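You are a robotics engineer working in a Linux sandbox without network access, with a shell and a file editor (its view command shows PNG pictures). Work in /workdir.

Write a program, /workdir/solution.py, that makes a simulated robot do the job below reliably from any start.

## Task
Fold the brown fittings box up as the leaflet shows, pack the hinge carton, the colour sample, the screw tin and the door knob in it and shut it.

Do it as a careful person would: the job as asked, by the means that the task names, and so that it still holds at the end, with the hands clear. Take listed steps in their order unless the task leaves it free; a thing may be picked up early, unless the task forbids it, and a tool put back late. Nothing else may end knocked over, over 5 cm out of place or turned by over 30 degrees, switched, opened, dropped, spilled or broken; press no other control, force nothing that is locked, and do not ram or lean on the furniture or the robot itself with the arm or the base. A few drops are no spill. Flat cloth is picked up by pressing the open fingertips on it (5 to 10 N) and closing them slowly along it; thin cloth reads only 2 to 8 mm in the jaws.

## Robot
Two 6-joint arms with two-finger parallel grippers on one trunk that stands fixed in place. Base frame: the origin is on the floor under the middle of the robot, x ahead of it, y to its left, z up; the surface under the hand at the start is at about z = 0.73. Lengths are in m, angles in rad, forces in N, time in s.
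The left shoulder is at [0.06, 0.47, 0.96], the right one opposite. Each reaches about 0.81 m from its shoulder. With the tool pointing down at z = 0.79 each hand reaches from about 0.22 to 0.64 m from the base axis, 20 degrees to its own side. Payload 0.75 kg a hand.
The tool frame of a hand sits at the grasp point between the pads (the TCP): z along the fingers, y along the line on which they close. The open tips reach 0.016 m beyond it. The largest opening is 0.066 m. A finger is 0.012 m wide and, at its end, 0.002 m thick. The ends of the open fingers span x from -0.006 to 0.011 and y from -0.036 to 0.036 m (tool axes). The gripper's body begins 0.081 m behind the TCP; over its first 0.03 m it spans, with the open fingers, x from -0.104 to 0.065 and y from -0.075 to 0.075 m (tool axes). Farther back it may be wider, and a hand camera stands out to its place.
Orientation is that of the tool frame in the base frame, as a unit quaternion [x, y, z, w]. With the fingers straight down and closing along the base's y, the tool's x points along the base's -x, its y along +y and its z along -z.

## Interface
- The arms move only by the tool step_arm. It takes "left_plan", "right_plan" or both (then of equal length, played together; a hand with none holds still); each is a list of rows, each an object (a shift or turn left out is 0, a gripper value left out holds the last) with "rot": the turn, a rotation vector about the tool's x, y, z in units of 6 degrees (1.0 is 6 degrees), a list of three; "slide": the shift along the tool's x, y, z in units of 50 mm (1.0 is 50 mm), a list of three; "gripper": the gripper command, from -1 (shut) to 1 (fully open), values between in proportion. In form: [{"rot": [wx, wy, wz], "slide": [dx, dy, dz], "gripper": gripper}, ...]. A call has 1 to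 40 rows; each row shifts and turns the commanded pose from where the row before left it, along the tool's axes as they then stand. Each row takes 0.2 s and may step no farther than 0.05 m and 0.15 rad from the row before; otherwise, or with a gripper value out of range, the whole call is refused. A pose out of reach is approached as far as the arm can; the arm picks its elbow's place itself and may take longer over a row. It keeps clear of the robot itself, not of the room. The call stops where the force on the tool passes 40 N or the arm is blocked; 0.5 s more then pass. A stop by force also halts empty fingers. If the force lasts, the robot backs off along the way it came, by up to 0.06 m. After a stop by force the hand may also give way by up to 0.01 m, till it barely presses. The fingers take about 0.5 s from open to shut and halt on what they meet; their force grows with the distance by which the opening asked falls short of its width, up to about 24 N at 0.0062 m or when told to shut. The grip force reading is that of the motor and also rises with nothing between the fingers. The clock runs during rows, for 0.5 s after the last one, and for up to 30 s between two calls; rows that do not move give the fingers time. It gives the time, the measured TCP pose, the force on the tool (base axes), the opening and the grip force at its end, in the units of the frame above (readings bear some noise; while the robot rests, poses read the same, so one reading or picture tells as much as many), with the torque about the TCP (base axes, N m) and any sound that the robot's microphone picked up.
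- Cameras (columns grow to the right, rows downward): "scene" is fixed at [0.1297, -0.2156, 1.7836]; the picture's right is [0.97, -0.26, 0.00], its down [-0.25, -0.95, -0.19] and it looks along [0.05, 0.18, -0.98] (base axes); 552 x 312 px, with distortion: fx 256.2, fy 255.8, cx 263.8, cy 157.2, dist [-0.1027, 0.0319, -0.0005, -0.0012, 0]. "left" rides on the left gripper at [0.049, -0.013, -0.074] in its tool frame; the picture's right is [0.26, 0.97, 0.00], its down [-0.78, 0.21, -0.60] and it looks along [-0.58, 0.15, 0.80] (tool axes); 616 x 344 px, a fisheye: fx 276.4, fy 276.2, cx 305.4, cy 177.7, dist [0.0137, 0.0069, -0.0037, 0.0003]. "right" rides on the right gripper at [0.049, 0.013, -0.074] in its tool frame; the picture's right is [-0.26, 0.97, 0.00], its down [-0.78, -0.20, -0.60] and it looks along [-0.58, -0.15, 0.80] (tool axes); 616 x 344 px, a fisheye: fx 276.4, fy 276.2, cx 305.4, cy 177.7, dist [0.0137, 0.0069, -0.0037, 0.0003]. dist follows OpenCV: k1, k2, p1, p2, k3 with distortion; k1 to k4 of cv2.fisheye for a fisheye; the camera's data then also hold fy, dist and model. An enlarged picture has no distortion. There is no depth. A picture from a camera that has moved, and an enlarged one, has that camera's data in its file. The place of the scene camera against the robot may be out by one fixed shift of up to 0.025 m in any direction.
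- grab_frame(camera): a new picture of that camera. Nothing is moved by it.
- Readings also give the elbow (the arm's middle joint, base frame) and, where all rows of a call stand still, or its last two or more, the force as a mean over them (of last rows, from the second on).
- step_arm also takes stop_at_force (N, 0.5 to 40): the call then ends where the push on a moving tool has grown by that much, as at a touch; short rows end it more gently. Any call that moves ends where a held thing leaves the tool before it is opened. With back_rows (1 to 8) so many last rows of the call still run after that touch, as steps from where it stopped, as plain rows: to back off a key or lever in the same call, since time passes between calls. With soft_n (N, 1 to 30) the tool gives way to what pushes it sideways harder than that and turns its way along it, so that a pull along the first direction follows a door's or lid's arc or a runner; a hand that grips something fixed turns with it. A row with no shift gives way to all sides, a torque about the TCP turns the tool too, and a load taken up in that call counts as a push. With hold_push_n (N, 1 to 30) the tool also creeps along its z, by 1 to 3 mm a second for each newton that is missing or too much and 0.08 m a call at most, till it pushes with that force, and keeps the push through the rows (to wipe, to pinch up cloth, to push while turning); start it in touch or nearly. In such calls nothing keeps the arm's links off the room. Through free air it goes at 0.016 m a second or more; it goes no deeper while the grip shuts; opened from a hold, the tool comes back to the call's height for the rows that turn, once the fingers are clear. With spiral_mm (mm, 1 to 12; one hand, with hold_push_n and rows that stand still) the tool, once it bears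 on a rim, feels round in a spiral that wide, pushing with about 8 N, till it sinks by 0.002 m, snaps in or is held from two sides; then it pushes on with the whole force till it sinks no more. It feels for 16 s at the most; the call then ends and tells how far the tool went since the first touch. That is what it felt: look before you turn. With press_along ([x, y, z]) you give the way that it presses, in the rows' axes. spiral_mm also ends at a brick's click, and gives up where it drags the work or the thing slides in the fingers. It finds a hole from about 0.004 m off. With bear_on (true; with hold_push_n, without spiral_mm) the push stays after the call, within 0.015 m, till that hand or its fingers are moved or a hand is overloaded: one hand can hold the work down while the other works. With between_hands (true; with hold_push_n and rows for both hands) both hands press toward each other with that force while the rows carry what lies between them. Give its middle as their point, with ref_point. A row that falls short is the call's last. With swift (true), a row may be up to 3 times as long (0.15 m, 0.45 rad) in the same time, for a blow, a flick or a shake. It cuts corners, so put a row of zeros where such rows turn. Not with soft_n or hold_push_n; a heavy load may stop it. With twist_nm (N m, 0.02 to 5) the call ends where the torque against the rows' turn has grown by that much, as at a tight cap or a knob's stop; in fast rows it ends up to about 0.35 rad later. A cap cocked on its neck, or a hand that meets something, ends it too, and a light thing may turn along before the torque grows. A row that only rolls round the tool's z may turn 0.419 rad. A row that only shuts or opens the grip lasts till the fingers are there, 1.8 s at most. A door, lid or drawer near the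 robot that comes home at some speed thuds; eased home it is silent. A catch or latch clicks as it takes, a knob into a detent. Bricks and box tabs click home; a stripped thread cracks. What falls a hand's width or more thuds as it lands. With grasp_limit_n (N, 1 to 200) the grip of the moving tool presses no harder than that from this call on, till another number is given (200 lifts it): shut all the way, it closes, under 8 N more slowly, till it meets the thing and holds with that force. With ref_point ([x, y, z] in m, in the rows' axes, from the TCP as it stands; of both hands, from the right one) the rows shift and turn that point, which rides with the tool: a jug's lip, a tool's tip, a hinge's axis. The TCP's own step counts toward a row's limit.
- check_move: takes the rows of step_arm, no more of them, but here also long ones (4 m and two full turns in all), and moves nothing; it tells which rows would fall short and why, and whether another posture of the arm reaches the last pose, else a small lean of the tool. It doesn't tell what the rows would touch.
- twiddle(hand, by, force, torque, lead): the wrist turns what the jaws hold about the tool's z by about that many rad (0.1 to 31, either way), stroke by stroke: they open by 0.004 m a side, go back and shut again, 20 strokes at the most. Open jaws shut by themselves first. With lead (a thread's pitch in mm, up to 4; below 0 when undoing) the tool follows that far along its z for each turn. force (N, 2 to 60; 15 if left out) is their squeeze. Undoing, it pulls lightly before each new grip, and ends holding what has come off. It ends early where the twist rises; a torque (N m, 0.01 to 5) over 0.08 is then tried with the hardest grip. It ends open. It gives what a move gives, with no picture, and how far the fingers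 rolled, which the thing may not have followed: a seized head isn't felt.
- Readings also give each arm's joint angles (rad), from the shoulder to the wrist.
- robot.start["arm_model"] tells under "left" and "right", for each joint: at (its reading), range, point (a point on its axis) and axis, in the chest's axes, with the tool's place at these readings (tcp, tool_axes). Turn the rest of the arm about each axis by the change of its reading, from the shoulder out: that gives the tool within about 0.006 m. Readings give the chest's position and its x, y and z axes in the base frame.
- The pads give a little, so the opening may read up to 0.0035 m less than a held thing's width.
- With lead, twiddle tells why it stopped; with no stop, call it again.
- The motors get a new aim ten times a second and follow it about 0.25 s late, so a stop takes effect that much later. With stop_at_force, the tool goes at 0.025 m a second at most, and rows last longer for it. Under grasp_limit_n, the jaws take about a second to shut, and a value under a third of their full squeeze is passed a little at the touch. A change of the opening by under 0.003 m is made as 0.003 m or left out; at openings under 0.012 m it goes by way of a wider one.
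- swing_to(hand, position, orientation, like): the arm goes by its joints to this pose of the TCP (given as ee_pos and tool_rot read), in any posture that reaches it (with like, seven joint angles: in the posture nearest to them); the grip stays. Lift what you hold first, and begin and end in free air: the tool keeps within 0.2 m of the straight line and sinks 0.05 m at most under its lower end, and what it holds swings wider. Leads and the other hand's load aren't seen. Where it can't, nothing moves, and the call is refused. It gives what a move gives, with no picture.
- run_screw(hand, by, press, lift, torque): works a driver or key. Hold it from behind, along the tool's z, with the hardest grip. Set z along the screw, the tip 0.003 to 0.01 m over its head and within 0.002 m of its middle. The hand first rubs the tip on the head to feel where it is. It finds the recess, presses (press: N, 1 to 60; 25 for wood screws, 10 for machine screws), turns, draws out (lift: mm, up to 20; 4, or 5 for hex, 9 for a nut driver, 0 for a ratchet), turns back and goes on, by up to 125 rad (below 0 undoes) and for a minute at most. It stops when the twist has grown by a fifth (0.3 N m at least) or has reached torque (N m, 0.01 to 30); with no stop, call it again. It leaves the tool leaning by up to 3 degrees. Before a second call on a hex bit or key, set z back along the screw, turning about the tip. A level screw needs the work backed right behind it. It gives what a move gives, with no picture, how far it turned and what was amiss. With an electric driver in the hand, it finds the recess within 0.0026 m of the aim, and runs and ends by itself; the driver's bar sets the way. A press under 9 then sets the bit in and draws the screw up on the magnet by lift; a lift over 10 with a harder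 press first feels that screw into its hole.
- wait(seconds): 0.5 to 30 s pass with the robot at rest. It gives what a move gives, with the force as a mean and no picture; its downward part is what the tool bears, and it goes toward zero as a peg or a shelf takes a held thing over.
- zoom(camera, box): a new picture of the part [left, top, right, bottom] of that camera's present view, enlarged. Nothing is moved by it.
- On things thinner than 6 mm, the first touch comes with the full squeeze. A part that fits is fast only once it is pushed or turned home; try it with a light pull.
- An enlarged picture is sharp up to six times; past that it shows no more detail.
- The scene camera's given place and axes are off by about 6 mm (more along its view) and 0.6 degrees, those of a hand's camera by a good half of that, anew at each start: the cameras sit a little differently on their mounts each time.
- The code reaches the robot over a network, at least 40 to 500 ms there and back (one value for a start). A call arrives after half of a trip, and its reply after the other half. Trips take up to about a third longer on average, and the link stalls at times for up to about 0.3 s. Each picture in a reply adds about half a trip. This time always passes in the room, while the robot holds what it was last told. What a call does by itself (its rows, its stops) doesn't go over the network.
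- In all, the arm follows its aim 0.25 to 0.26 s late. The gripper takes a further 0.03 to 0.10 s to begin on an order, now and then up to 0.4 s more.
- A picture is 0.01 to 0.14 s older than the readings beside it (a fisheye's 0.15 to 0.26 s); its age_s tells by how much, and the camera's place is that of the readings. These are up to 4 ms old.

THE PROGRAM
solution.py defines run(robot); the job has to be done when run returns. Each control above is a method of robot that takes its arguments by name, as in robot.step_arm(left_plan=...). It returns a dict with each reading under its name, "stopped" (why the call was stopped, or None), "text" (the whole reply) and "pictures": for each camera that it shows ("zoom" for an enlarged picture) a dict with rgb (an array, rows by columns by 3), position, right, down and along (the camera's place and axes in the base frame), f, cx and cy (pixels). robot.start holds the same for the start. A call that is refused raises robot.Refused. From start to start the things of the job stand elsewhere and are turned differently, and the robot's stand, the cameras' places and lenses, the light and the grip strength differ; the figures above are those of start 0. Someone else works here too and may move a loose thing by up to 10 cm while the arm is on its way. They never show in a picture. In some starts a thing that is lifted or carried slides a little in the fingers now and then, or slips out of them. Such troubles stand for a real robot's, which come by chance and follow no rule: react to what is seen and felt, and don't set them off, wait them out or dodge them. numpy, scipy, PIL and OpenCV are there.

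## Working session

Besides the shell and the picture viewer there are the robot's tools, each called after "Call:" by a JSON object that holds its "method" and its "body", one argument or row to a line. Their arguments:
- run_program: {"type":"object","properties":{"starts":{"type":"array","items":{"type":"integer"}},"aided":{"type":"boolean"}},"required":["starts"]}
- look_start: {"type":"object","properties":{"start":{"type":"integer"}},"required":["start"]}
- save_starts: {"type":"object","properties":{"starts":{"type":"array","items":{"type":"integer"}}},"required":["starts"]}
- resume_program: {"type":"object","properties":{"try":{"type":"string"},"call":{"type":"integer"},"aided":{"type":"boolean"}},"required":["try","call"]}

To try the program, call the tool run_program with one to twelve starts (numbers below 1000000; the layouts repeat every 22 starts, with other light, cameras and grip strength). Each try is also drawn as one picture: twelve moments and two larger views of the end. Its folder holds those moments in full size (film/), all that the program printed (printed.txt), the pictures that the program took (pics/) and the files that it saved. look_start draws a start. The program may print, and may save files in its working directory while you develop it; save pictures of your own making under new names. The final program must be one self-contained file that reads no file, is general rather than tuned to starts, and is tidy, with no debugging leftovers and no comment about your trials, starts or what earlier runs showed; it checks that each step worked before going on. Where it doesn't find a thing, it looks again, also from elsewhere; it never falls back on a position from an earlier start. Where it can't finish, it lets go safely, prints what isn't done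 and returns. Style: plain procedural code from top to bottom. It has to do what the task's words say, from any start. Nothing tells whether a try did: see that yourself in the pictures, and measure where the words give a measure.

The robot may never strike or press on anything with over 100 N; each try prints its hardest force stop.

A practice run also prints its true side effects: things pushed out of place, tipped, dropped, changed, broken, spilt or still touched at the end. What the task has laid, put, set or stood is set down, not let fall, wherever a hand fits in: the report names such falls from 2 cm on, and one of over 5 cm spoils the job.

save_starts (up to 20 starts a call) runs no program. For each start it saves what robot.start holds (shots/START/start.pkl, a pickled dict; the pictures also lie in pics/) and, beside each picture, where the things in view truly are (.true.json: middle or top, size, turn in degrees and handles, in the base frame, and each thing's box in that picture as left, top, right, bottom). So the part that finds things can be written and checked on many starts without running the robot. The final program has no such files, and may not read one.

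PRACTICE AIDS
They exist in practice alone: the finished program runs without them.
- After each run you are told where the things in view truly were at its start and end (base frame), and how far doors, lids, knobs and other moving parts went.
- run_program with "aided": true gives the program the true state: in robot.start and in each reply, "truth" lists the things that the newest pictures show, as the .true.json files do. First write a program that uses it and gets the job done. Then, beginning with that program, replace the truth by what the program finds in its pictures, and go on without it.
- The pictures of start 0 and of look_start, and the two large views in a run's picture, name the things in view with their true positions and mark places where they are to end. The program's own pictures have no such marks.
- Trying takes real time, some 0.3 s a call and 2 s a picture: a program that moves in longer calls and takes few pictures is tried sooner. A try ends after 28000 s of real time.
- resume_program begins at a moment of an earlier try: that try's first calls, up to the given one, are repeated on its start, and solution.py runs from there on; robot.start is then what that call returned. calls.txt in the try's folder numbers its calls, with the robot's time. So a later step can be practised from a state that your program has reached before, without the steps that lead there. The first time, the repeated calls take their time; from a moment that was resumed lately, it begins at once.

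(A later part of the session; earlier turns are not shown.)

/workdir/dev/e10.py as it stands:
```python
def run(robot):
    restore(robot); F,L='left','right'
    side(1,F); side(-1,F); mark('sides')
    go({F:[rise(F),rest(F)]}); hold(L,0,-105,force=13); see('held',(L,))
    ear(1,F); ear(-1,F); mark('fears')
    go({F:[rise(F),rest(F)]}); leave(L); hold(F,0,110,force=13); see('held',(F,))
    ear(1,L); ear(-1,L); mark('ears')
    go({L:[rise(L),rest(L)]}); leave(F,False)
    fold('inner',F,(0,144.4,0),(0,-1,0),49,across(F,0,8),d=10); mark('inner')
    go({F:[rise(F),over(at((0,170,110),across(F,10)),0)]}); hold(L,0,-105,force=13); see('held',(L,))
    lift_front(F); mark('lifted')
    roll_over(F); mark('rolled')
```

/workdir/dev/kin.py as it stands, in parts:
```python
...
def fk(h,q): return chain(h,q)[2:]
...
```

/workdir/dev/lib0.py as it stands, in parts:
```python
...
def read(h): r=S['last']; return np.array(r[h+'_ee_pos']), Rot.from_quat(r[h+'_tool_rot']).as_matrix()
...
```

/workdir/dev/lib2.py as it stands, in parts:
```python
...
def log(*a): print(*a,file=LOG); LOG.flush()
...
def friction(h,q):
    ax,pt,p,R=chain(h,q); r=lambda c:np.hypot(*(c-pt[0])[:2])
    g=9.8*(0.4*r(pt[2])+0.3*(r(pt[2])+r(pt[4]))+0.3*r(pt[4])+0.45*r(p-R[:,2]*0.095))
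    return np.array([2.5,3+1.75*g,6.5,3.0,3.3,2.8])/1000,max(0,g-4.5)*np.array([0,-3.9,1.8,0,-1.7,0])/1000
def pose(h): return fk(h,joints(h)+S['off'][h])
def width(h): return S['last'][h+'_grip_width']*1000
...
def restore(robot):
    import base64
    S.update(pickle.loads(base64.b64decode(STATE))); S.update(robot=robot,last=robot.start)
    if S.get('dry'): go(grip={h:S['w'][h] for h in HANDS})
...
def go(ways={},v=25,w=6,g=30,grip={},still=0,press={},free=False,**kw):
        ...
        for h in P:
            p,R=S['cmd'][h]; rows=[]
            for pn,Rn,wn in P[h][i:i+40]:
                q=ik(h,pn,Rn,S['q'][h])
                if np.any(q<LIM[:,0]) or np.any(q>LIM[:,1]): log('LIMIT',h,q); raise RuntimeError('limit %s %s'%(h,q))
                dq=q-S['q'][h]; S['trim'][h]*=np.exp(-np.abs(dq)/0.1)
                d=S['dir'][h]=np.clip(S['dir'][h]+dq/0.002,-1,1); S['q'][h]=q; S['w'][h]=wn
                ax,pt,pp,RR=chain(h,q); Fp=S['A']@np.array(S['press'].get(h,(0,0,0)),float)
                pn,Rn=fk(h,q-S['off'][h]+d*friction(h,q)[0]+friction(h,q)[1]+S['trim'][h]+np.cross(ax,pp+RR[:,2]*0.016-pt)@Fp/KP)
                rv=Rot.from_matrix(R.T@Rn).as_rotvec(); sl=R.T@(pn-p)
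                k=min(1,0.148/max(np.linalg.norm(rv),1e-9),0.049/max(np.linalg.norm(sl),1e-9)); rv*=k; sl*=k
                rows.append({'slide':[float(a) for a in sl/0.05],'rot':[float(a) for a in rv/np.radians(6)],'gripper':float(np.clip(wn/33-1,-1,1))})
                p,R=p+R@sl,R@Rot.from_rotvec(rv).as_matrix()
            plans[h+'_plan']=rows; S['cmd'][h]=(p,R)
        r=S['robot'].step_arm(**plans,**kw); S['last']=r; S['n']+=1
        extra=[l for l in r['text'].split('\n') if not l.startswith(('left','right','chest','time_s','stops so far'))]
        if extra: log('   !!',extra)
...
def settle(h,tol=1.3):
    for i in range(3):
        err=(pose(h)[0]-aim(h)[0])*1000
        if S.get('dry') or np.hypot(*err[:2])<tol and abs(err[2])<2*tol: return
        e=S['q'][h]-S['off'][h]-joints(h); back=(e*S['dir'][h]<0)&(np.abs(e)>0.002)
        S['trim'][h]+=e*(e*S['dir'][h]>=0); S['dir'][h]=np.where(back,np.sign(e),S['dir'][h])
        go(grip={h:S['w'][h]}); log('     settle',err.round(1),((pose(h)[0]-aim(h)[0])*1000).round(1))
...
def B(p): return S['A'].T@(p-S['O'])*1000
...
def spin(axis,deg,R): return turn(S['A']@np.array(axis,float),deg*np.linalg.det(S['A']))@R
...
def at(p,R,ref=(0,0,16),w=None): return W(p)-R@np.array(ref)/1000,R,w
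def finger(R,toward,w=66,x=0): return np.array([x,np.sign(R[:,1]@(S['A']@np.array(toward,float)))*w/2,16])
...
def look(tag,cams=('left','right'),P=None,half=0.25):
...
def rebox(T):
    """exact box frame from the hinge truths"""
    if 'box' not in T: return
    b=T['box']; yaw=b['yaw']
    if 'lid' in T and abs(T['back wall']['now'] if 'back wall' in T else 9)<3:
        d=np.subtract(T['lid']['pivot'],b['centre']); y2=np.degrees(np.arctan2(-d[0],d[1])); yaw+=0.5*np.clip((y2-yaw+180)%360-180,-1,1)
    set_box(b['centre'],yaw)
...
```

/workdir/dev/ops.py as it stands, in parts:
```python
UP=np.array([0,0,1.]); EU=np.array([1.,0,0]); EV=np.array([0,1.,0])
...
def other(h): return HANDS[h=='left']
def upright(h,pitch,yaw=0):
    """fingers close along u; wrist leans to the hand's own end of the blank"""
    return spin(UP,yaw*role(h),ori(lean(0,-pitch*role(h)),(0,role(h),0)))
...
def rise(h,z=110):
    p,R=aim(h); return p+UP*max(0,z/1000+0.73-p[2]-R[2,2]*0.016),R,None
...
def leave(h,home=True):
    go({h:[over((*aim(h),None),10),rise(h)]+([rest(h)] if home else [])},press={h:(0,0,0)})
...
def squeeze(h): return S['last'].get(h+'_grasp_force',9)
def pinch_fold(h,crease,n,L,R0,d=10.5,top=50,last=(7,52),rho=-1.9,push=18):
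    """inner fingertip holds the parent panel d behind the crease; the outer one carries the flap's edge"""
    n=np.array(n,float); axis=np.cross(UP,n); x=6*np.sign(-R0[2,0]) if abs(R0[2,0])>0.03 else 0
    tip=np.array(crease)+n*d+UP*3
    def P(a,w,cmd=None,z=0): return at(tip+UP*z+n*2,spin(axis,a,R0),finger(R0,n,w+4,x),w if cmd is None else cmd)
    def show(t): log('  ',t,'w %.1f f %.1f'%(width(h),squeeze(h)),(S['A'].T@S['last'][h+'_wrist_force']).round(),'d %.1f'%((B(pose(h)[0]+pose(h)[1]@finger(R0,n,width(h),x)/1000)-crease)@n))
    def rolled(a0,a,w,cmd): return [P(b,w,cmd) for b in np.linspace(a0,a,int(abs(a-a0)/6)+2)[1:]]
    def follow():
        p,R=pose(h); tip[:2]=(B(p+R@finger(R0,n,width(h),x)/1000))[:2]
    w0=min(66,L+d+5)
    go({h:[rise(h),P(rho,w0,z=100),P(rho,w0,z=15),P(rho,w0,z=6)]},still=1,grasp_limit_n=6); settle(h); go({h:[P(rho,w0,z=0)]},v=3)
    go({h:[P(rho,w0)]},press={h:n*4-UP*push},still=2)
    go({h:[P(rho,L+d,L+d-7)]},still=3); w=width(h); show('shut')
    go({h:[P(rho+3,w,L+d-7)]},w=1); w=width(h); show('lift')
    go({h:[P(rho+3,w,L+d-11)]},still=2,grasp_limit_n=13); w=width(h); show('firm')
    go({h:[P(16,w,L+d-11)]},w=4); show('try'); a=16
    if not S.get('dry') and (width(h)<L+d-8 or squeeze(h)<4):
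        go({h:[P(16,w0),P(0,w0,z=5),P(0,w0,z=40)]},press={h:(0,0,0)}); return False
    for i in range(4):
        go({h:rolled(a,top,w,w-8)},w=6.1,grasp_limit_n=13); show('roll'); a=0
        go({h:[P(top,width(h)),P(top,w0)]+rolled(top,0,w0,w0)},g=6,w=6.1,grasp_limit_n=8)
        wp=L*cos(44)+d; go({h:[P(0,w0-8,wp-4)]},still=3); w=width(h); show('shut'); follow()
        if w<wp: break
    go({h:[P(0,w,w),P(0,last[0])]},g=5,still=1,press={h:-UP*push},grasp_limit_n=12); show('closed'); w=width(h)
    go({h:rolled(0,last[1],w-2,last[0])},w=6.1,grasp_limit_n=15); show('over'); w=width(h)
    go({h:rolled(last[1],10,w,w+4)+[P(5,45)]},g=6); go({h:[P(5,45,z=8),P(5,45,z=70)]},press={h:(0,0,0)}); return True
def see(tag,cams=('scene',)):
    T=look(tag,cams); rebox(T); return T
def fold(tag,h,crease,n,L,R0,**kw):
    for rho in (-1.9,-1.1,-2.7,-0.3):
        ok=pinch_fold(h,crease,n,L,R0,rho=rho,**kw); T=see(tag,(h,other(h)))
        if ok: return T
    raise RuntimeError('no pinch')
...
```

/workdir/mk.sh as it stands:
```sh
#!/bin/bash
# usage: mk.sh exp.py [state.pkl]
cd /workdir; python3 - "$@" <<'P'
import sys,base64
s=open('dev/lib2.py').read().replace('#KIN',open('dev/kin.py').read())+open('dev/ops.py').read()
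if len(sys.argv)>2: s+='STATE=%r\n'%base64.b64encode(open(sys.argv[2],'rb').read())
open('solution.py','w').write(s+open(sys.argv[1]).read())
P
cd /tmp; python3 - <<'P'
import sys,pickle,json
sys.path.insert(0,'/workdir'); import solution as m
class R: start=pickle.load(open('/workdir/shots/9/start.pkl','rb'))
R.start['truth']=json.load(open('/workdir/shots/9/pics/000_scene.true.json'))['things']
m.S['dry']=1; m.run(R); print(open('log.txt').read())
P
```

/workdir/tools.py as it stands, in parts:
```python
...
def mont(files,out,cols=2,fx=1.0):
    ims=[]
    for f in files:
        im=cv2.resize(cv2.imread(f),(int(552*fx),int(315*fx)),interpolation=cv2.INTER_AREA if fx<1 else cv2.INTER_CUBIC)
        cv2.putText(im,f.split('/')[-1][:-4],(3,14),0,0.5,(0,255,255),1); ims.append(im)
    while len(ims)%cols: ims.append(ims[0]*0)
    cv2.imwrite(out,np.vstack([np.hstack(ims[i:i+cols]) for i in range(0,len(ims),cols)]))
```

Call:
{"method": "resume_program", "body": {
  "try": "023_start9",
  "call": 16,
  "aided": true
}}

```text
start 9: the program crashed; ended at 104 s after 45 calls; force stops 0; side effects: none; picture: runs/028_start9/film.png
truly, at the start (base frame, m): brown fittings box middle [0.454, 0.073, 0.731], turned -175.0 degrees; hinge carton middle [0.514, -0.366, 0.741], turned 147.0 degrees; brown fittings box inside top [0.455, 0.072, 0.733], turned -175.0 degrees; colour sample middle [0.332, -0.374, 0.739], turned 44.0 degrees; screw tin middle [0.626, 0.203, 0.74], turned -38.0 degrees; door knob middle [0.569, 0.41, 0.741], turned 113.0 degrees; brown fittings box right front ear middle [0.328, 0.175, 0.731], turned to -0.0 degrees (shut 90.0, open 0.0); brown fittings box front wall middle [0.444, 0.185, 0.731], turned to -0.0 degrees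 (shut 90.0, open 0.0); brown fittings box wall top middle [0.442, 0.214, 0.731], turned to -0.0 degrees (shut 90.0, open 0.0); brown fittings box inner wall middle [0.439, 0.242, 0.731], turned to -0.0 degrees (shut 90.0, open 0.0); brown fittings box right lid wing middle [0.368, -0.158, 0.731], turned to 0.0 degrees (shut 90.0, open 0.0); brown fittings box right side middle [0.338, 0.063, 0.731], turned to 0.0 degrees (shut 90.0, open 0.0); brown fittings box lid middle [0.474, -0.145, 0.731], turned to 0.0 degrees (shut 90.0, open 0.0); brown fittings box right back ear middle [0.348, -0.048, 0.731], turned to 0.0 degrees (shut 90.0, open 0.0); brown fittings box lid flap middle [0.483, -0.247, 0.731], turned to 0.0 degrees (shut 90.0, open 0.0); brown fittings box back wall middle [0.464, -0.038, 0.731], turned to -0.0 degrees (shut 90.0, open 0.0)
truly, at the end (base frame, m): brown fittings box middle [0.374, 0.035, 0.732], turned -178.0 degrees; hinge carton middle [0.514, -0.366, 0.741], turned 147.0 degrees; brown fittings box inside top [0.374, 0.033, 0.733], turned -178.0 degrees; colour sample middle [0.332, -0.374, 0.739], turned 44.0 degrees; screw tin middle [0.626, 0.203, 0.74], turned -38.0 degrees; door knob middle [0.569, 0.41, 0.741], turned 113.0 degrees; brown fittings box left side middle [0.491, 0.038, 0.732], turned to 0.0 degrees (shut 90.0, open 0.0); brown fittings box left front ear middle [0.487, 0.151, 0.732], turned to 0.1 degrees (shut 90.0, open 0.0); brown fittings box front wall middle [0.37, 0.147, 0.732], turned to 0.0 degrees (shut 90.0, open 0.0); brown fittings box wall top middle [0.369, 0.176, 0.732], turned to -0.0 degrees (shut 90.0, open 0.0); brown fittings box lid middle [0.38, -0.184, 0.731], turned to 0.0 degrees (shut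 90.0, open 0.0); brown fittings box inner wall middle [0.369, 0.204, 0.732], turned to -0.0 degrees (shut 90.0, open 0.0); brown fittings box left back ear middle [0.494, -0.074, 0.732], turned to 0.0 degrees (shut 90.0, open 0.0); brown fittings box right lid wing middle [0.273, -0.191, 0.732], turned to 0.0 degrees (shut 90.0, open 0.0); brown fittings box lid flap middle [0.383, -0.287, 0.732], turned to 0.0 degrees (shut 90.0, open 0.0); brown fittings box back wall middle [0.377, -0.077, 0.732], turned to -0.0 degrees (shut 90.0, open 0.0)
truly, parts that move: brown fittings box right front ear turns from 90 (shut) to 0 (open) degrees: -0 at the start, -0 to -0 on the way, 0 at the end; brown fittings box front wall turns from 90 (shut) to 0 (open) degrees: -0 at the start, -0 to -0 on the way, 0 at the end; brown fittings box wall top turns from 90 (shut) to 0 (open) degrees: -0 at the start, -0 to -0 on the way, -0 at the end; brown fittings box inner wall turns from 90 (shut) to 0 (open) degrees: -0 at the start, -0 to -0 on the way, -0 at the end; brown fittings box right lid wing turns from 90 (shut) to 0 (open) degrees: 0 at the start, 0 to 0 on the way, 0 at the end; brown fittings box right side turns from 90 (shut) to 0 (open) degrees: 0 at the start, 0 to 0 on the way, 0 at the end; brown fittings box lid turns from 90 (shut) to 0 (open) degrees: 0 at the start, 0 to 0 on the way, 0 at the end; brown fittings box right back ear turns from 90 (shut) to 0 (open) degrees: 0 at the start, 0 to 0 on the way, 0 at the end
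Traceback (most recent call last):
  File "solution.py", line 305, in run
    side(1,F); side(-1,F); mark('sides')
    ~~~~^^^^^
  File "solution.py", line 273, in side
    def side(s,h,pitch=8): return fold('side',h,(s*91.5,role(h)*55,0),(-s,0,0),51,upright(h,pitch))
                                  ~~~~^^^^^^^^^^^^^^^^^^^^^^^^^^^^^^^^^^^^^^^^^^^^^^^^^^^^^^^^^^^^^
  File "solution.py", line 272, in fold
    raise RuntimeError('no pinch')
RuntimeError: no pinch
```

```bash
cd /workdir; grep -v -e settle $(ls -d runs/* | tail -1)/log.txt | cut -c1-200
```

```text
   shut w 58.6 f 5.4 [ 6. -1. 15.] d 10.3
   lift w 58.3 f 5.2 [10. -6. 15.] d 11.2
   firm w 58.3 f 12.8 [ 9. -5. 16.] d 12.0
   try w 49.7 f 0.1 [ 6. -3. 16.] d 12.6
#28 side box [0.382, 0.039, 0.732] -179.0 0 
   shut w 61.0 f 6.3 [ 9. -5. 16.] d 10.5
   lift w 60.5 f 4.8 [10. -6. 14.] d 11.8
   firm w 60.5 f 11.8 [ 9. -4. 15.] d 12.2
   try w 52.1 f 0.0 [ 6. -3. 16.] d 12.1
#41 side box [0.379, 0.038, 0.732] -179.0 0 
   shut w 57.5 f 7.7 [ 5. -0. 14.] d 7.7
   lift w 57.0 f 6.1 [11. -6. 15.] d 9.1
   firm w 57.0 f 12.0 [ 9. -3. 15.] d 9.7
   try w 50.8 f 0.1 [ 7. -4. 16.] d 9.9
#51 side box [0.374, 0.036, 0.732] -178.0 0 
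   shut w 61.8 f 7.9 [ 9. -6. 15.] d 13.0
   lift w 54.0 f 0.0 [ 6. -3. 18.] d 12.2
   firm w 49.4 f 0.1 [ 7. -5. 16.] d 11.8
   try w 48.6 f 0.0 [ 9. -6. 13.] d 12.5
#61 side box [0.374, 0.035, 0.732] -178.0 0 
```

```bash
cd /workdir; cat > dev/e9.py <<'P'
def scan(h,s,v,trials):
    n=np.array([-s,0,0.]); axis=np.cross(UP,n); L=51; d=10.5; w0=66
    for r0,pitch,yaw,f in trials:
        R0=upright(h,pitch,yaw); x=6*np.sign(-R0[2,0]) if pitch else 0
        tip=np.array([s*91.5,v,0])+n*d+UP*3
        def P(a,w,cmd=None,z=0): return at(tip+UP*z+n*2,spin(axis,a,R0),finger(R0,n,w+4,x),w if cmd is None else cmd)
        def tp(side):
            p,R=pose(h); return B(p+R@finger(R0,n*side,width(h),x)/1000)
        ang=lambda T:[t['now'] for k,t in T.items() if k==('left side' if s>0 else 'right side')]
        go({h:[rise(h,30),P(r0,w0,z=30)]}); T=look('',(other(h),)); rebox(T)
        go({h:[P(r0,w0,z=6)]},grasp_limit_n=f); settle(h); go({h:[P(r0,w0)]},v=3); go({h:[P(r0,w0)]},press={h:-UP*16},still=2)
        log('>>',r0,pitch,yaw,f,ang(T),'zo %.1f'%tp(-1)[2])
        go({h:[P(r0,L+d,L+d-7)]},still=3); w=width(h); out=[]
        for a in (r0,1,4,7,10,13):
            go({h:[P(a,w,L+d-7)]},w=5); T=look('',(other(h),))
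            if a in (r0,4) and not S.get('dry'):
                sg=np.sign(R0[:,1]@(S['A']@-n)); S['robot'].zoom(camera=h,box=[305+sg*95-60,115,305+sg*95+60,185])
            out.append('%.1f/%s/%.1f/%.0f'%(tp(-1)[2],ang(T),width(h),squeeze(h)))
        log('   ',*out)
        go({h:[P(13,66),P(0,66,z=10),P(-3,50,z=10),P(-3,50,z=0)]},press={h:(0,0,0)},v=8); go(press={h:-UP*8},still=1); go({h:[P(0,66,z=20)]},press={h:(0,0,0)})
    leave(h)
def run(robot):
    restore(robot)
    scan('left',1,55,[(-2,8,0,7),(-2,0,0,7),(-2,8,5,7),(-2,8,-5,7)])
P
./mk.sh dev/e9.py runs/023_start9/state_drag.pkl | grep -e jump -e Err -e File
```

```text
(no output)
```

Call:
{"method": "resume_program", "body": {
  "try": "023_start9",
  "call": 16,
  "aided": true
}}

```text
start 9: the program ran to its end; ended at 116 s after 98 calls; force stops 0; side effects: none; picture: runs/029_start9/film.png
truly, at the start (base frame, m): brown fittings box middle [0.454, 0.073, 0.731], turned -175.0 degrees; hinge carton middle [0.514, -0.366, 0.741], turned 147.0 degrees; brown fittings box inside top [0.455, 0.072, 0.733], turned -175.0 degrees; colour sample middle [0.332, -0.374, 0.739], turned 44.0 degrees; screw tin middle [0.626, 0.203, 0.74], turned -38.0 degrees; door knob middle [0.569, 0.41, 0.741], turned 113.0 degrees; brown fittings box right front ear middle [0.328, 0.175, 0.731], turned to -0.0 degrees (shut 90.0, open 0.0); brown fittings box front wall middle [0.444, 0.185, 0.731], turned to -0.0 degrees (shut 90.0, open 0.0); brown fittings box wall top middle [0.442, 0.214, 0.731], turned to -0.0 degrees (shut 90.0, open 0.0); brown fittings box inner wall middle [0.439, 0.242, 0.731], turned to -0.0 degrees (shut 90.0, open 0.0); brown fittings box right lid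 wing middle [0.368, -0.158, 0.731], turned to 0.0 degrees (shut 90.0, open 0.0); brown fittings box right side middle [0.338, 0.063, 0.731], turned to 0.0 degrees (shut 90.0, open 0.0); brown fittings box lid middle [0.474, -0.145, 0.731], turned to 0.0 degrees (shut 90.0, open 0.0); brown fittings box right back ear middle [0.348, -0.048, 0.731], turned to 0.0 degrees (shut 90.0, open 0.0); brown fittings box lid flap middle [0.483, -0.247, 0.731], turned to 0.0 degrees (shut 90.0, open 0.0); brown fittings box back wall middle [0.464, -0.038, 0.731], turned to -0.0 degrees (shut 90.0, open 0.0)
truly, at the end (base frame, m): brown fittings box middle [0.384, 0.044, 0.732], turned 179.0 degrees; hinge carton middle [0.514, -0.366, 0.741], turned 147.0 degrees; brown fittings box inside top [0.384, 0.042, 0.733], turned 179.0 degrees; colour sample middle [0.332, -0.374, 0.739], turned 44.0 degrees; screw tin middle [0.626, 0.203, 0.74], turned -38.0 degrees; door knob middle [0.569, 0.41, 0.741], turned 113.0 degrees; brown fittings box lid middle [0.38, -0.175, 0.732], turned to 0.0 degrees (shut 90.0, open 0.0); brown fittings box inner wall middle [0.386, 0.213, 0.732], turned to 0.0 degrees (shut 90.0, open 0.0); brown fittings box lid flap middle [0.378, -0.278, 0.732], turned to 0.0 degrees (shut 90.0, open 0.0); brown fittings box right lid wing middle [0.273, -0.177, 0.732], turned to 0.0 degrees (shut 90.0, open 0.0); brown fittings box wall top middle [0.386, 0.185, 0.732], turned to 0.0 degrees (shut 90.0, open 0.0); brown fittings box front wall middle [0.385, 0.156, 0.732], turned to 0.0 degrees (shut 90.0, open 0.0); brown fittings box left lid wing middle [0.487, -0.18, 0.732], turned to 0.0 degrees (shut 90.0, open 0.0); brown fittings box back wall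 middle [0.382, -0.068, 0.732], turned to -0.0 degrees (shut 90.0, open 0.0); brown fittings box right front ear middle [0.268, 0.158, 0.732], turned to 0.0 degrees (shut 90.0, open 0.0); brown fittings box right back ear middle [0.265, -0.066, 0.732], turned to 0.0 degrees (shut 90.0, open 0.0)
truly, parts that move: brown fittings box right front ear turns from 90 (shut) to 0 (open) degrees: -0 at the start, -0 to -0 on the way, 0 at the end; brown fittings box front wall turns from 90 (shut) to 0 (open) degrees: -0 at the start, -0 to -0 on the way, 0 at the end; brown fittings box wall top turns from 90 (shut) to 0 (open) degrees: -0 at the start, -0 to -0 on the way, 0 at the end; brown fittings box inner wall turns from 90 (shut) to 0 (open) degrees: -0 at the start, -0 to -0 on the way, 0 at the end; brown fittings box right lid wing turns from 90 (shut) to 0 (open) degrees: 0 at the start, 0 to 0 on the way, 0 at the end; brown fittings box right side turns from 90 (shut) to 0 (open) degrees: 0 at the start, 0 to 0 on the way, 0 at the end; brown fittings box lid turns from 90 (shut) to 0 (open) degrees: 0 at the start, 0 to 0 on the way, 0 at the end; brown fittings box right back ear turns from 90 (shut) to 0 (open) degrees: 0 at the start, 0 to 0 on the way, 0 at the end
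```

```bash
cd /workdir; R=$(ls -d runs/* | tail -1); grep -v -e settle -e '^#' $R/log.txt | cut -c1-200;  grep '^#' $R/log.txt | awk 'NR%7==1' | cut -c1-80; python3 -c "
from tools import *; import glob
mont(sorted(glob.glob('$R/pics/*zoom.png')),'view/a.png',4,0.7)"
```

```text
>> -2 8 0 7 [0.0] zo 1.2
    2.1/[0.1]/55.1/5 4.1/[2.9]/54.5/4 6.9/[0.9]/52.9/0 9.8/[0.9]/52.7/0 13.0/[0.9]/54.8/0 15.4/[0.9]/54.8/0
>> -2 0 0 7 [0.8] zo -0.4
    0.2/[1.3]/58.3/8 3.0/[4.6]/57.8/7 6.8/[7.8]/57.2/5 9.1/[0.0]/53.7/0 11.7/[0.0]/53.7/0 15.0/[0.0]/53.5/0
>> -2 8 5 7 [-0.1] zo -0.6
    0.9/[0.4]/62.6/8 4.2/[3.8]/62.6/8 6.3/[7.6]/62.4/7 10.3/[11.8]/62.1/7 12.2/[0.0]/54.3/0 15.1/[0.0]/54.3/0
>> -2 8 -5 7 [-0.0] zo 0.2
    1.2/[0.1]/56.4/4 3.5/[-0.0]/55.4/0 6.6/[-0.0]/55.1/0 9.7/[0.0]/54.8/0 12.1/[0.0]/54.8/0 14.9/[0.0]/54.5/0
#18  box [0.387, 0.04, 0.732] -180.0 0 
#40  box [0.379, 0.042, 0.732] -179.0 0 ls=0.8
#63  box [0.379, 0.042, 0.732] -178.0 0 
#84  box [0.384, 0.041, 0.732] -179.0 0 
```

View /workdir/view/a.png

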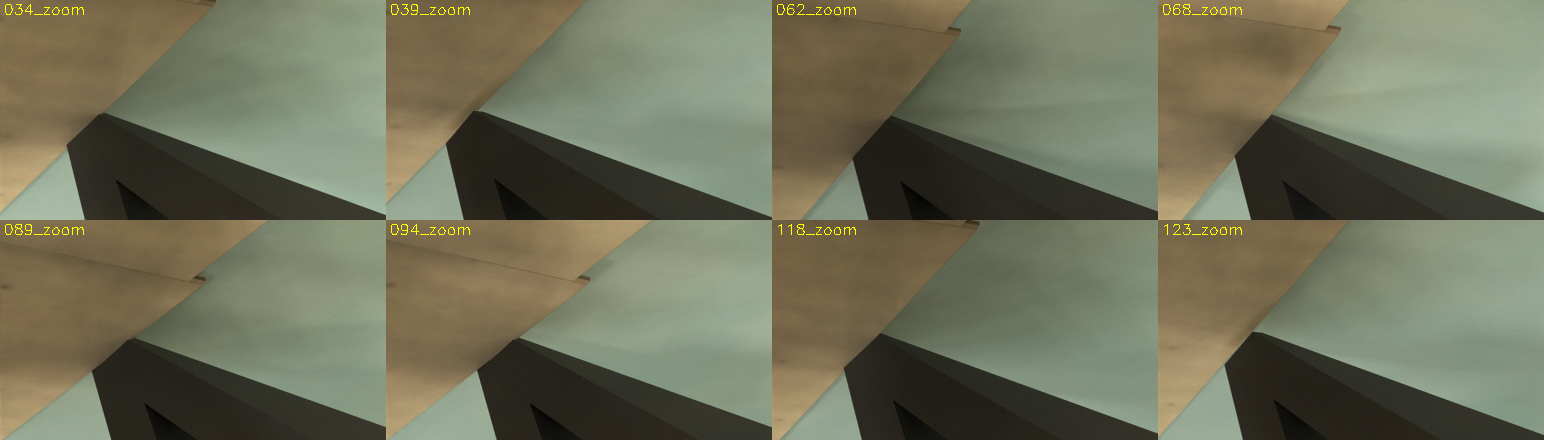

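```bash
cd /workdir; python3 - <<'P'
s=open('dev/lib2.py').read()
s=s.replace("pn,Rn=fk(h,q-S['off'][h]+d*friction(h,q)[0]","if np.linalg.norm(Fp)>11: d=0*d\n                pn,Rn=fk(h,q-S['off'][h]+d*friction(h,q)[0]")
open('dev/lib2.py','w').write(s)
s=open('dev/ops.py').read()
s=s.replace("rho=-1.9,push=18","rho=-1.9,push=24").replace("press={h:n*4-UP*push}","press={h:n*2-UP*push}")
s=s.replace("""    go({h:[P(rho+3,w,L+d-7)]},w=1); w=width(h); show('lift')
    go({h:[P(rho+3,w,L+d-11)]},still=2,grasp_limit_n=13); w=width(h); show('firm')
""","""    go({h:[P(rho+3,w,L+d-11)]},w=1.5,still=1,grasp_limit_n=12); w=width(h); show('firm')
""").replace("still=1,grasp_limit_n=6); settle(h)","still=1,grasp_limit_n=8); settle(h)")
open('dev/ops.py','w').write(s)
P
sed -i 's/force=13/force=20/g' dev/e10.py
./mk.sh dev/e10.py runs/023_start9/state_drag.pkl | grep -e jump -e Err -e File
```

```text
(no output)
```

Call:
{"method": "resume_program", "body": {
  "try": "023_start9",
  "call": 16,
  "aided": true
}}

```text
start 9: the program crashed; ended at 46 s after 10 calls; force stops 1, the hardest at 41 N; side effects: kit box is still touched; picture: runs/030_start9/film.png
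truly, at the start (base frame, m): brown fittings box middle [0.454, 0.073, 0.731], turned -175.0 degrees; hinge carton middle [0.514, -0.366, 0.741], turned 147.0 degrees; brown fittings box inside top [0.455, 0.072, 0.733], turned -175.0 degrees; colour sample middle [0.332, -0.374, 0.739], turned 44.0 degrees; screw tin middle [0.626, 0.203, 0.74], turned -38.0 degrees; door knob middle [0.569, 0.41, 0.741], turned 113.0 degrees; brown fittings box right front ear middle [0.328, 0.175, 0.731], turned to -0.0 degrees (shut 90.0, open 0.0); brown fittings box front wall middle [0.444, 0.185, 0.731], turned to -0.0 degrees (shut 90.0, open 0.0); brown fittings box wall top middle [0.442, 0.214, 0.731], turned to -0.0 degrees (shut 90.0, open 0.0); brown fittings box inner wall middle [0.439, 0.242, 0.731], turned to -0.0 degrees (shut 90.0, open 0.0); brown fittings box right lid wing middle [0.368, -0.158, 0.731], turned to 0.0 degrees (shut 90.0, open 0.0); brown fittings box right side middle [0.338, 0.063, 0.731], turned to 0.0 degrees (shut 90.0, open 0.0); brown fittings box lid middle [0.474, -0.145, 0.731], turned to 0.0 degrees (shut 90.0, open 0.0); brown fittings box right back ear middle [0.348, -0.048, 0.731], turned to 0.0 degrees (shut 90.0, open 0.0); brown fittings box lid flap middle [0.483, -0.247, 0.731], turned to 0.0 degrees (shut 90.0, open 0.0); brown fittings box back wall middle [0.464, -0.038, 0.731], turned to -0.0 degrees (shut 90.0, open 0.0)
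truly, at the end (base frame, m): brown fittings box middle [0.385, 0.041, 0.732], turned -179.0 degrees; hinge carton middle [0.514, -0.366, 0.741], turned 147.0 degrees; brown fittings box inside top [0.385, 0.039, 0.734], turned -179.0 degrees; colour sample middle [0.332, -0.374, 0.739], turned 44.0 degrees; screw tin middle [0.626, 0.203, 0.74], turned -38.0 degrees; door knob middle [0.569, 0.41, 0.741], turned 113.0 degrees; brown fittings box left side middle [0.5, 0.042, 0.741], turned to 20.4 degrees (shut 90.0, open 0.0); brown fittings box left front ear middle [0.499, 0.155, 0.742], turned to 0.0 degrees (shut 90.0, open 0.0); brown fittings box front wall middle [0.384, 0.153, 0.733], turned to 0.1 degrees (shut 90.0, open 0.0); brown fittings box wall top middle [0.383, 0.182, 0.733], turned to -0.0 degrees (shut 90.0, open 0.0); brown fittings box inner wall middle [0.383, 0.211, 0.734], turned to -0.0 degrees (shut 90.0, open 0.0); brown fittings box left back ear middle [0.501, -0.07, 0.74], turned to 0.0 degrees (shut 90.0, open 0.0); brown fittings box lid middle [0.387, -0.178, 0.731], turned to 0.1 degrees (shut 90.0, open 0.0); brown fittings box right lid wing middle [0.28, -0.182, 0.732], turned to 0.0 degrees (shut 90.0, open 0.0); brown fittings box lid flap middle [0.388, -0.281, 0.732], turned to 0.0 degrees (shut 90.0, open 0.0); brown fittings box back wall middle [0.386, -0.071, 0.732], turned to 0.3 degrees (shut 90.0, open 0.0)
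truly, parts that move: brown fittings box right front ear turns from 90 (shut) to 0 (open) degrees: -0 at the start, -0 to -0 on the way, 0 at the end; brown fittings box front wall turns from 90 (shut) to 0 (open) degrees: -0 at the start, -0 to 0.1 on the way, 0.1 at the end; brown fittings box wall top turns from 90 (shut) to 0 (open) degrees: -0 at the start, -0 to -0 on the way, -0 at the end; brown fittings box inner wall turns from 90 (shut) to 0 (open) degrees: -0 at the start, -0 to -0 on the way, -0 at the end; brown fittings box right lid wing turns from 90 (shut) to 0 (open) degrees: 0 at the start, 0 to 0 on the way, 0 at the end; brown fittings box right side turns from 90 (shut) to 0 (open) degrees: 0 at the start, 0 to 0 on the way, 0 at the end; brown fittings box lid turns from 90 (shut) to 0 (open) degrees: 0 at the start, 0 to 0.1 on the way, 0.1 at the end; brown fittings box right back ear turns from 90 (shut) to 0 (open) degrees: 0 at the start, 0 to 0 on the way, 0 at the end
Traceback (most recent call last):
  File "solution.py", line 305, in run
    side(1,F); side(-1,F); mark('sides')
    ~~~~^^^^^
  File "solution.py", line 273, in side
    def side(s,h,pitch=8): return fold('side',h,(s*91.5,role(h)*55,0),(-s,0,0),51,upright(h,pitch))
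                                  ~~~~^^^^^^^^^^^^^^^^^^^^^^^^^^^^^^^^^^^^^^^^^^^^^^^^^^^^^^^^^^^^^
  File "solution.py", line 270, in fold
    ok=pinch_fold(h,crease,n,L,R0,rho=rho,**kw); T=see(tag,(h,other(h)))
  File "solution.py", line 260, in pinch_fold
    go({h:[P(top,width(h)),P(top,w0)]+rolled(top,0,w0,w0)},g=6,w=6.1,grasp_limit_n=8)
    ~~^^^^^^^^^^^^^^^^^^^^^^^^^^^^^^^^^^^^^^^^^^^^^^^^^^^^^^^^^^^^^^^^^^^^^^^^^^^^^^^
  File "solution.py", line 114, in go
    if 'stop_at_force' not in kw: raise RuntimeError(r['stopped'])
                                  ^^^^^^^^^^^^^^^^^^^^^^^^^^^^^^^^
RuntimeError: stopped in row 6 (left hand): the force on the tool passed its limit at 41 N (the readings are from after the stop); the commanded pose is now the measured one
```

```bash
cd /workdir; grep -v -e settle $(ls -d runs/* | tail -1)/log.txt | cut -c1-200
```

```text
   shut w 58.9 f 8.8 [ 3. -2. 28.] d 9.3
   firm w 58.9 f 9.2 [12. -9. 27.] d 9.3
   try w 57.8 f 9.0 [ 7. -6. 29.] d 9.8
   roll w 48.6 f 0.1 [ 5. -4. 23.] d 11.6
   !! ['stopped in row 6 (left hand): the force on the tool passed its limit at 41 N (the readings are from after the stop); the commanded pose is now the measured one']
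```

```bash
cd /workdir; python3 - <<'P'
s=open('dev/ops.py').read()
s=s.replace("rho=-1.9,push=24","rho=-1.9,push=21")
s=s.replace("rolled(top,0,w0,w0)},g=6,w=6.1,grasp_limit_n=8)","rolled(top,0,w0,w0)},g=6,w=6.1,grasp_limit_n=9,press={h:-UP*12})")
s=s.replace("go({h:[P(0,w0-8,wp-4)]},still=3)","go({h:[P(0,w0),P(0,w0-8,wp-4)]},still=3,press={h:-UP*push})")
s=s.replace("+[P(5,45)]},g=6)","+[P(5,45)]},g=6,press={h:-UP*12})")
open('dev/ops.py','w').write(s)
P
./mk.sh dev/e10.py runs/023_start9/state_drag.pkl | grep -e jump -e Err -e File
```

```text
(no output)
```

Call:
{"method": "resume_program", "body": {
  "try": "023_start9",
  "call": 16,
  "aided": true
}}

```text
start 9: the program crashed; ended at 144 s after 74 calls; force stops 0; side effects: none; picture: runs/031_start9/film.png
truly, at the start (base frame, m): brown fittings box middle [0.454, 0.073, 0.731], turned -175.0 degrees; hinge carton middle [0.514, -0.366, 0.741], turned 147.0 degrees; brown fittings box inside top [0.455, 0.072, 0.733], turned -175.0 degrees; colour sample middle [0.332, -0.374, 0.739], turned 44.0 degrees; screw tin middle [0.626, 0.203, 0.74], turned -38.0 degrees; door knob middle [0.569, 0.41, 0.741], turned 113.0 degrees; brown fittings box right front ear middle [0.328, 0.175, 0.731], turned to -0.0 degrees (shut 90.0, open 0.0); brown fittings box front wall middle [0.444, 0.185, 0.731], turned to -0.0 degrees (shut 90.0, open 0.0); brown fittings box wall top middle [0.442, 0.214, 0.731], turned to -0.0 degrees (shut 90.0, open 0.0); brown fittings box inner wall middle [0.439, 0.242, 0.731], turned to -0.0 degrees (shut 90.0, open 0.0); brown fittings box right lid wing middle [0.368, -0.158, 0.731], turned to 0.0 degrees (shut 90.0, open 0.0); brown fittings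 box right side middle [0.338, 0.063, 0.731], turned to 0.0 degrees (shut 90.0, open 0.0); brown fittings box lid middle [0.474, -0.145, 0.731], turned to 0.0 degrees (shut 90.0, open 0.0); brown fittings box right back ear middle [0.348, -0.048, 0.731], turned to 0.0 degrees (shut 90.0, open 0.0); brown fittings box lid flap middle [0.483, -0.247, 0.731], turned to 0.0 degrees (shut 90.0, open 0.0); brown fittings box back wall middle [0.464, -0.038, 0.731], turned to -0.0 degrees (shut 90.0, open 0.0)
truly, at the end (base frame, m): brown fittings box middle [0.365, 0.056, 0.732], turned 178.0 degrees; hinge carton middle [0.514, -0.366, 0.741], turned 147.0 degrees; brown fittings box inside top [0.364, 0.055, 0.733], turned 178.0 degrees; colour sample middle [0.332, -0.374, 0.739], turned 44.0 degrees; screw tin middle [0.626, 0.203, 0.74], turned -38.0 degrees; door knob middle [0.569, 0.41, 0.741], turned 113.0 degrees; brown fittings box lid middle [0.357, -0.163, 0.731], turned to 0.0 degrees (shut 90.0, open 0.0); brown fittings box lid flap middle [0.353, -0.265, 0.732], turned to 0.0 degrees (shut 90.0, open 0.0); brown fittings box right lid wing middle [0.25, -0.162, 0.732], turned to 0.0 degrees (shut 90.0, open 0.0); brown fittings box left lid wing middle [0.463, -0.17, 0.732], turned to 0.0 degrees (shut 90.0, open 0.0); brown fittings box back wall middle [0.36, -0.056, 0.732], turned to -0.0 degrees (shut 90.0, open 0.0); brown fittings box left back ear middle [0.462, -0.059, 0.755], turned to -0.3 degrees (shut 90.0, open 0.0); brown fittings box right back ear middle [0.244, -0.051, 0.732], turned to 0.1 degrees (shut 90.0, open 0.0); brown fittings box left side middle [0.466, 0.053, 0.755], turned to 68.0 degrees (shut 90.0, open 0.0); brown fittings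 box right side middle [0.247, 0.06, 0.732], turned to 0.0 degrees (shut 90.0, open 0.0); concealed hinge middle [0.375, -0.565, 0.752], turned -90.0 degrees
truly, parts that move: brown fittings box right front ear turns from 90 (shut) to 0 (open) degrees: -0 at the start, -0 to -0 on the way, 0 at the end; brown fittings box front wall turns from 90 (shut) to 0 (open) degrees: -0 at the start, -0 to 0.1 on the way, 0 at the end; brown fittings box wall top turns from 90 (shut) to 0 (open) degrees: -0 at the start, -0 to -0 on the way, -0 at the end; brown fittings box inner wall turns from 90 (shut) to 0 (open) degrees: -0 at the start, -0 to -0 on the way, -0 at the end; brown fittings box right lid wing turns from 90 (shut) to 0 (open) degrees: 0 at the start, 0 to 0 on the way, 0 at the end; brown fittings box right side turns from 90 (shut) to 0 (open) degrees: 0 at the start, 0 to 0 on the way, 0 at the end; brown fittings box lid turns from 90 (shut) to 0 (open) degrees: 0 at the start, 0 to 0 on the way, 0 at the end; brown fittings box right back ear turns from 90 (shut) to 0 (open) degrees: 0 at the start, 0 to 0.1 on the way, 0.1 at the end
Traceback (most recent call last):
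  File "solution.py", line 305, in run
    side(1,F); side(-1,F); mark('sides')
               ~~~~^^^^^^
  File "solution.py", line 273, in side
    def side(s,h,pitch=8): return fold('side',h,(s*91.5,role(h)*55,0),(-s,0,0),51,upright(h,pitch))
                                  ~~~~^^^^^^^^^^^^^^^^^^^^^^^^^^^^^^^^^^^^^^^^^^^^^^^^^^^^^^^^^^^^^
  File "solution.py", line 272, in fold
    raise RuntimeError('no pinch')
RuntimeError: no pinch
```

```bash
cd /workdir; grep -v -e settle $(ls -d runs/* | tail -1)/log.txt | cut -c1-200
```

```text
   shut w 59.4 f 8.3 [11. -6. 24.] d 8.8
   firm w 59.4 f 9.6 [10. -8. 24.] d 9.3
   try w 57.8 f 9.8 [ 8. -5. 26.] d 9.4
   roll w 49.1 f 0.1 [ 4. -5. 18.] d 10.9
   shut w 54.3 f 6.8 [-2.  2. 31.] d 13.2
   roll w 46.7 f 3.8 [ 4. -5. 18.] d 13.5
   shut w 50.8 f 3.3 [-4.  3. 30.] d 14.5
   roll w 41.8 f 0.1 [ 3. -4. 17.] d 15.8
   shut w 48.6 f 2.4 [-5.  3. 29.] d 17.4
   roll w 39.7 f 0.1 [ 3. -5. 17.] d 18.9
   shut w 47.0 f 4.2 [-6.  3. 30.] d 20.2
   closed w 13.5 f 1.0 [ 6. -6. 23.] d 20.8
   over w 5.7 f 0.0 [ 4. -5. 17.] d 22.2
#42 side box [0.365, 0.056, 0.732] 178.0 0 ls=68.0
   shut w 54.0 f 0.0 [ 1. -2.  2.] d 4.8
   firm w 50.0 f 0.1 [-3.  4.  1.] d 2.1
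   try w 50.0 f 0.0 [-3.  3.  1.] d 5.1
#54 side box [0.365, 0.056, 0.732] 178.0 0 
   shut w 54.0 f 0.2 [-0.  0. -0.] d -0.5
   firm w 50.0 f 0.1 [-1.  2. -3.] d -5.3
   try w 50.0 f 0.1 [-2.  2. -2.] d -0.6
#66 side box [0.365, 0.056, 0.732] 178.0 0 
   shut w 54.0 f 0.1 [1. 1. 1.] d -7.9
   firm w 50.2 f 0.0 [-1.  1. -4.] d -19.9
   try w 50.2 f 0.0 [-0. -0. -3.] d -19.3
#78 side box [0.365, 0.056, 0.732] 178.0 0 
   shut w 54.0 f 0.0 [-0. -1.  2.] d -31.3
   firm w 50.0 f 0.1 [-1. -1. -4.] d -55.6
   try w 50.0 f 0.1 [-2.  2. -3.] d -66.6
#90 side box [0.365, 0.056, 0.732] 178.0 0 ls=68.0
```

```bash
cd /workdir; python3 - <<'P'
s=open('dev/ops.py').read()
i=s.index('def pinch_fold'); j=s.index('def see(')
s=s[:i]+'''def pinch_fold(h,crease,n,L,R0,d=10.5,top=56,last=(6,52),rho=-1.9,push=21,dbg=True):
    """inner fingertip holds the parent panel d behind the crease; the outer one carries the flap's edge"""
    n=np.array(n,float); axis=np.cross(UP,n); x=6*np.sign(-R0[2,0]) if abs(R0[2,0])>0.03 else 0
    def P(a,w,cmd=None,z=0,d=d): return at(np.array(crease)+n*(d+2)+UP*(3+z),spin(axis,a,R0),finger(R0,n,w+4,x),w if cmd is None else cmd)
    def show(t,pic=False):
        log('  ',t,'w %.1f f %.1f'%(width(h),squeeze(h)),(S['A'].T@S['last'][h+'_wrist_force']).round(),'d %.1f'%((B(pose(h)[0]+pose(h)[1]@finger(R0,n,width(h),x)/1000)-crease)@n))
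        if pic and dbg: look('',('scene',))
    def rolled(a0,a,w,cmd,z=0,d=d): return [P(b,w,cmd,z,d) for b in np.linspace(a0,a,int(abs(a-a0)/6)+2)[1:]]
    def land(a):
        go({h:[P(a,w0,z=6)]},still=1); settle(h); go({h:[P(a,w0)]},v=3); go({h:[P(a,w0)]},press={h:-UP*push},still=1)
    def let_go(a,w,wide,d):
        go({h:[P(a,w,d=d),P(a,wide,d=d)]},g=5,press={h:-UP*14}); go({h:[P(a,wide,z=5,d=d)]+rolled(a,0,wide,wide,8,d)},w=6.1,press={h:(0,0,0)})
    w0=min(66,L+d+5)
    go({h:[rise(h),P(rho,w0,z=100),P(rho,w0,z=15)]}); land(rho)
    go({h:[P(rho,L+d,L+d-4),P(rho,L+d-2,L+3,d=d-2)]},still=1); w=width(h); show('shut')
    go({h:[P(16,w,L+3,d=w-L)]},w=4); show('try',1); w=width(h)
    if not S.get('dry') and squeeze(h)<4: let_go(16,w,w0,w-L); go({h:[P(0,w0,z=40)]}); return False
    d1=w-L; go({h:rolled(16,top,w-2,L-0.5,d=d1)},w=6.1); show('roll',1); let_go(top,width(h),w0,d1)
    for i in range(3):
        land(0); wp=L*cos(45)+d
        go({h:[P(0,L*cos(25)+d,L*cos(25)+d-3),P(0,L*cos(25)+d-3,L*cos(30)+3)]},still=1); w=width(h); show('shut',1)
        if squeeze(h)<6: break
        go({h:rolled(0,top,w-2,L*cos(30)-0.5,d=7)},w=6.1); show('roll',1); let_go(top,width(h),w0,7)
        if S.get('dry'): break
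    go({h:[P(0,w,w),P(0,last[0]+3,last[0],d=6)]},g=5,still=1); show('closed',1); w=width(h)
    go({h:rolled(0,last[1],w,last[0],d=6)},w=6.1); show('over',1); w=width(h)
    go({h:rolled(last[1],10,w,w+6,d=6)+[P(5,45,d=6)]},g=6,press={h:-UP*14}); go({h:[P(5,45,z=8,d=6),P(5,45,z=70)]},press={h:(0,0,0)}); return True
'''+s[j:]
open('dev/ops.py','w').write(s)
P
sed -i "s/side(1,F); side(-1,F); mark('sides')/side(1,F); mark('far'); side(-1,F); mark('sides')/" dev/e10.py
sed -i "s/raise RuntimeError('no pinch')/raise RuntimeError('no pinch')/; s/for rho in (-1.9,-1.1,-2.7,-0.3)/for rho in (-1.9,-1.3,-2.6)/" dev/ops.py
./mk.sh dev/e10.py runs/023_start9/state_drag.pkl | grep -e == -e jump -e Err -e File
```

```text
== far {'ltable': 5, 'llim1': 17} rows 130
== sides {'ltable': 5, 'llim1': 12} rows 129
== ear 1 {'rq4': 16} rows 82
== ear -1 {'llim5': 3, 'rq4': 16} rows 61
== fears {} rows 0
== ear 1 {'rq4': 16, 'rlim1': 17} rows 97
== ear -1 {'rlim5': 12} rows 61
== ears {} rows 0
== inner {'ltable': 5, 'lq4': 19, 'llim1': 8} rows 154
== lifted {'rq4': 16} rows 53
== rolled {'rq4': 16} rows 47
```

Call:
{"method": "resume_program", "body": {
  "try": "023_start9",
  "call": 16,
  "aided": true
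}}

```text
start 9: the program crashed; ended at 72 s after 31 calls; force stops 1, the hardest at 47 N; side effects: kit box left side is still touched; picture: runs/032_start9/film.png
truly, at the start (base frame, m): brown fittings box middle [0.454, 0.073, 0.731], turned -175.0 degrees; hinge carton middle [0.514, -0.366, 0.741], turned 147.0 degrees; brown fittings box inside top [0.455, 0.072, 0.733], turned -175.0 degrees; colour sample middle [0.332, -0.374, 0.739], turned 44.0 degrees; screw tin middle [0.626, 0.203, 0.74], turned -38.0 degrees; door knob middle [0.569, 0.41, 0.741], turned 113.0 degrees; brown fittings box right front ear middle [0.328, 0.175, 0.731], turned to -0.0 degrees (shut 90.0, open 0.0); brown fittings box front wall middle [0.444, 0.185, 0.731], turned to -0.0 degrees (shut 90.0, open 0.0); brown fittings box wall top middle [0.442, 0.214, 0.731], turned to -0.0 degrees (shut 90.0, open 0.0); brown fittings box inner wall middle [0.439, 0.242, 0.731], turned to -0.0 degrees (shut 90.0, open 0.0); brown fittings box right lid wing middle [0.368, -0.158, 0.731], turned to 0.0 degrees (shut 90.0, open 0.0); brown fittings box right side middle [0.338, 0.063, 0.731], turned to 0.0 degrees (shut 90.0, open 0.0); brown fittings box lid middle [0.474, -0.145, 0.731], turned to 0.0 degrees (shut 90.0, open 0.0); brown fittings box right back ear middle [0.348, -0.048, 0.731], turned to 0.0 degrees (shut 90.0, open 0.0); brown fittings box lid flap middle [0.483, -0.247, 0.731], turned to 0.0 degrees (shut 90.0, open 0.0); brown fittings box back wall middle [0.464, -0.038, 0.731], turned to -0.0 degrees (shut 90.0, open 0.0)
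truly, at the end (base frame, m): brown fittings box middle [0.39, 0.045, 0.731], turned 179.0 degrees; hinge carton middle [0.514, -0.366, 0.741], turned 147.0 degrees; brown fittings box inside top [0.39, 0.043, 0.733], turned 179.0 degrees; colour sample middle [0.332, -0.374, 0.739], turned 44.0 degrees; screw tin middle [0.626, 0.203, 0.74], turned -38.0 degrees; door knob middle [0.569, 0.41, 0.741], turned 113.0 degrees; brown fittings box left side middle [0.483, 0.043, 0.757], turned to 85.8 degrees (shut 90.0, open 0.0); brown fittings box left front ear middle [0.485, 0.156, 0.757], turned to -0.1 degrees (shut 90.0, open 0.0); brown fittings box front wall middle [0.392, 0.157, 0.732], turned to 0.0 degrees (shut 90.0, open 0.0); brown fittings box wall top middle [0.392, 0.186, 0.732], turned to -0.0 degrees (shut 90.0, open 0.0); brown fittings box left back ear middle [0.481, -0.069, 0.757], turned to 0.5 degrees (shut 90.0, open 0.0); brown fittings box inner wall middle [0.393, 0.214, 0.732], turned to -0.0 degrees (shut 90.0, open 0.0); brown fittings box lid middle [0.387, -0.175, 0.731], turned to -0.0 degrees (shut 90.0, open 0.0); brown fittings box lid flap middle [0.385, -0.277, 0.732], turned to 0.0 degrees (shut 90.0, open 0.0); brown fittings box right lid wing middle [0.28, -0.176, 0.732], turned to 0.0 degrees (shut 90.0, open 0.0); brown fittings box back wall middle [0.388, -0.068, 0.731], turned to 0.0 degrees (shut 90.0, open 0.0)
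truly, parts that move: brown fittings box right front ear turns from 90 (shut) to 0 (open) degrees: -0 at the start, -0 to -0 on the way, 0 at the end; brown fittings box front wall turns from 90 (shut) to 0 (open) degrees: -0 at the start, -0 to 0.5 on the way, 0 at the end; brown fittings box wall top turns from 90 (shut) to 0 (open) degrees: -0 at the start, -0.1 to -0 on the way, -0 at the end; brown fittings box inner wall turns from 90 (shut) to 0 (open) degrees: -0 at the start, -0.1 to -0 on the way, -0 at the end; brown fittings box right lid wing turns from 90 (shut) to 0 (open) degrees: 0 at the start, 0 to 0 on the way, 0 at the end; brown fittings box right side turns from 90 (shut) to 0 (open) degrees: 0 at the start, 0 to 0 on the way, 0 at the end; brown fittings box lid turns from 90 (shut) to 0 (open) degrees: 0 at the start, 0 to 0 on the way, -0 at the end; brown fittings box right back ear turns from 90 (shut) to 0 (open) degrees: 0 at the start, 0 to 0 on the way, 0 at the end
Traceback (most recent call last):
  File "solution.py", line 307, in run
    side(1,F); mark('far'); side(-1,F); mark('sides')
    ~~~~^^^^^
  File "solution.py", line 275, in side
    def side(s,h,pitch=8): return fold('side',h,(s*91.5,role(h)*55,0),(-s,0,0),51,upright(h,pitch))
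                                  ~~~~^^^^^^^^^^^^^^^^^^^^^^^^^^^^^^^^^^^^^^^^^^^^^^^^^^^^^^^^^^^^^
  File "solution.py", line 272, in fold
    ok=pinch_fold(h,crease,n,L,R0,rho=rho,**kw); T=see(tag,(h,other(h)))
  File "solution.py", line 266, in pinch_fold
    go({h:rolled(0,last[1],w,last[0],d=6)},w=6.1); show('over',1); w=width(h)
    ~~^^^^^^^^^^^^^^^^^^^^^^^^^^^^^^^^^^^^^^^^^^^
  File "solution.py", line 114, in go
    if 'stop_at_force' not in kw: raise RuntimeError(r['stopped'])
                                  ^^^^^^^^^^^^^^^^^^^^^^^^^^^^^^^^
RuntimeError: stopped in row 5 (left hand): the force on the tool passed its limit at 47 N (the readings are from after the stop); the commanded pose is now the measured one
```

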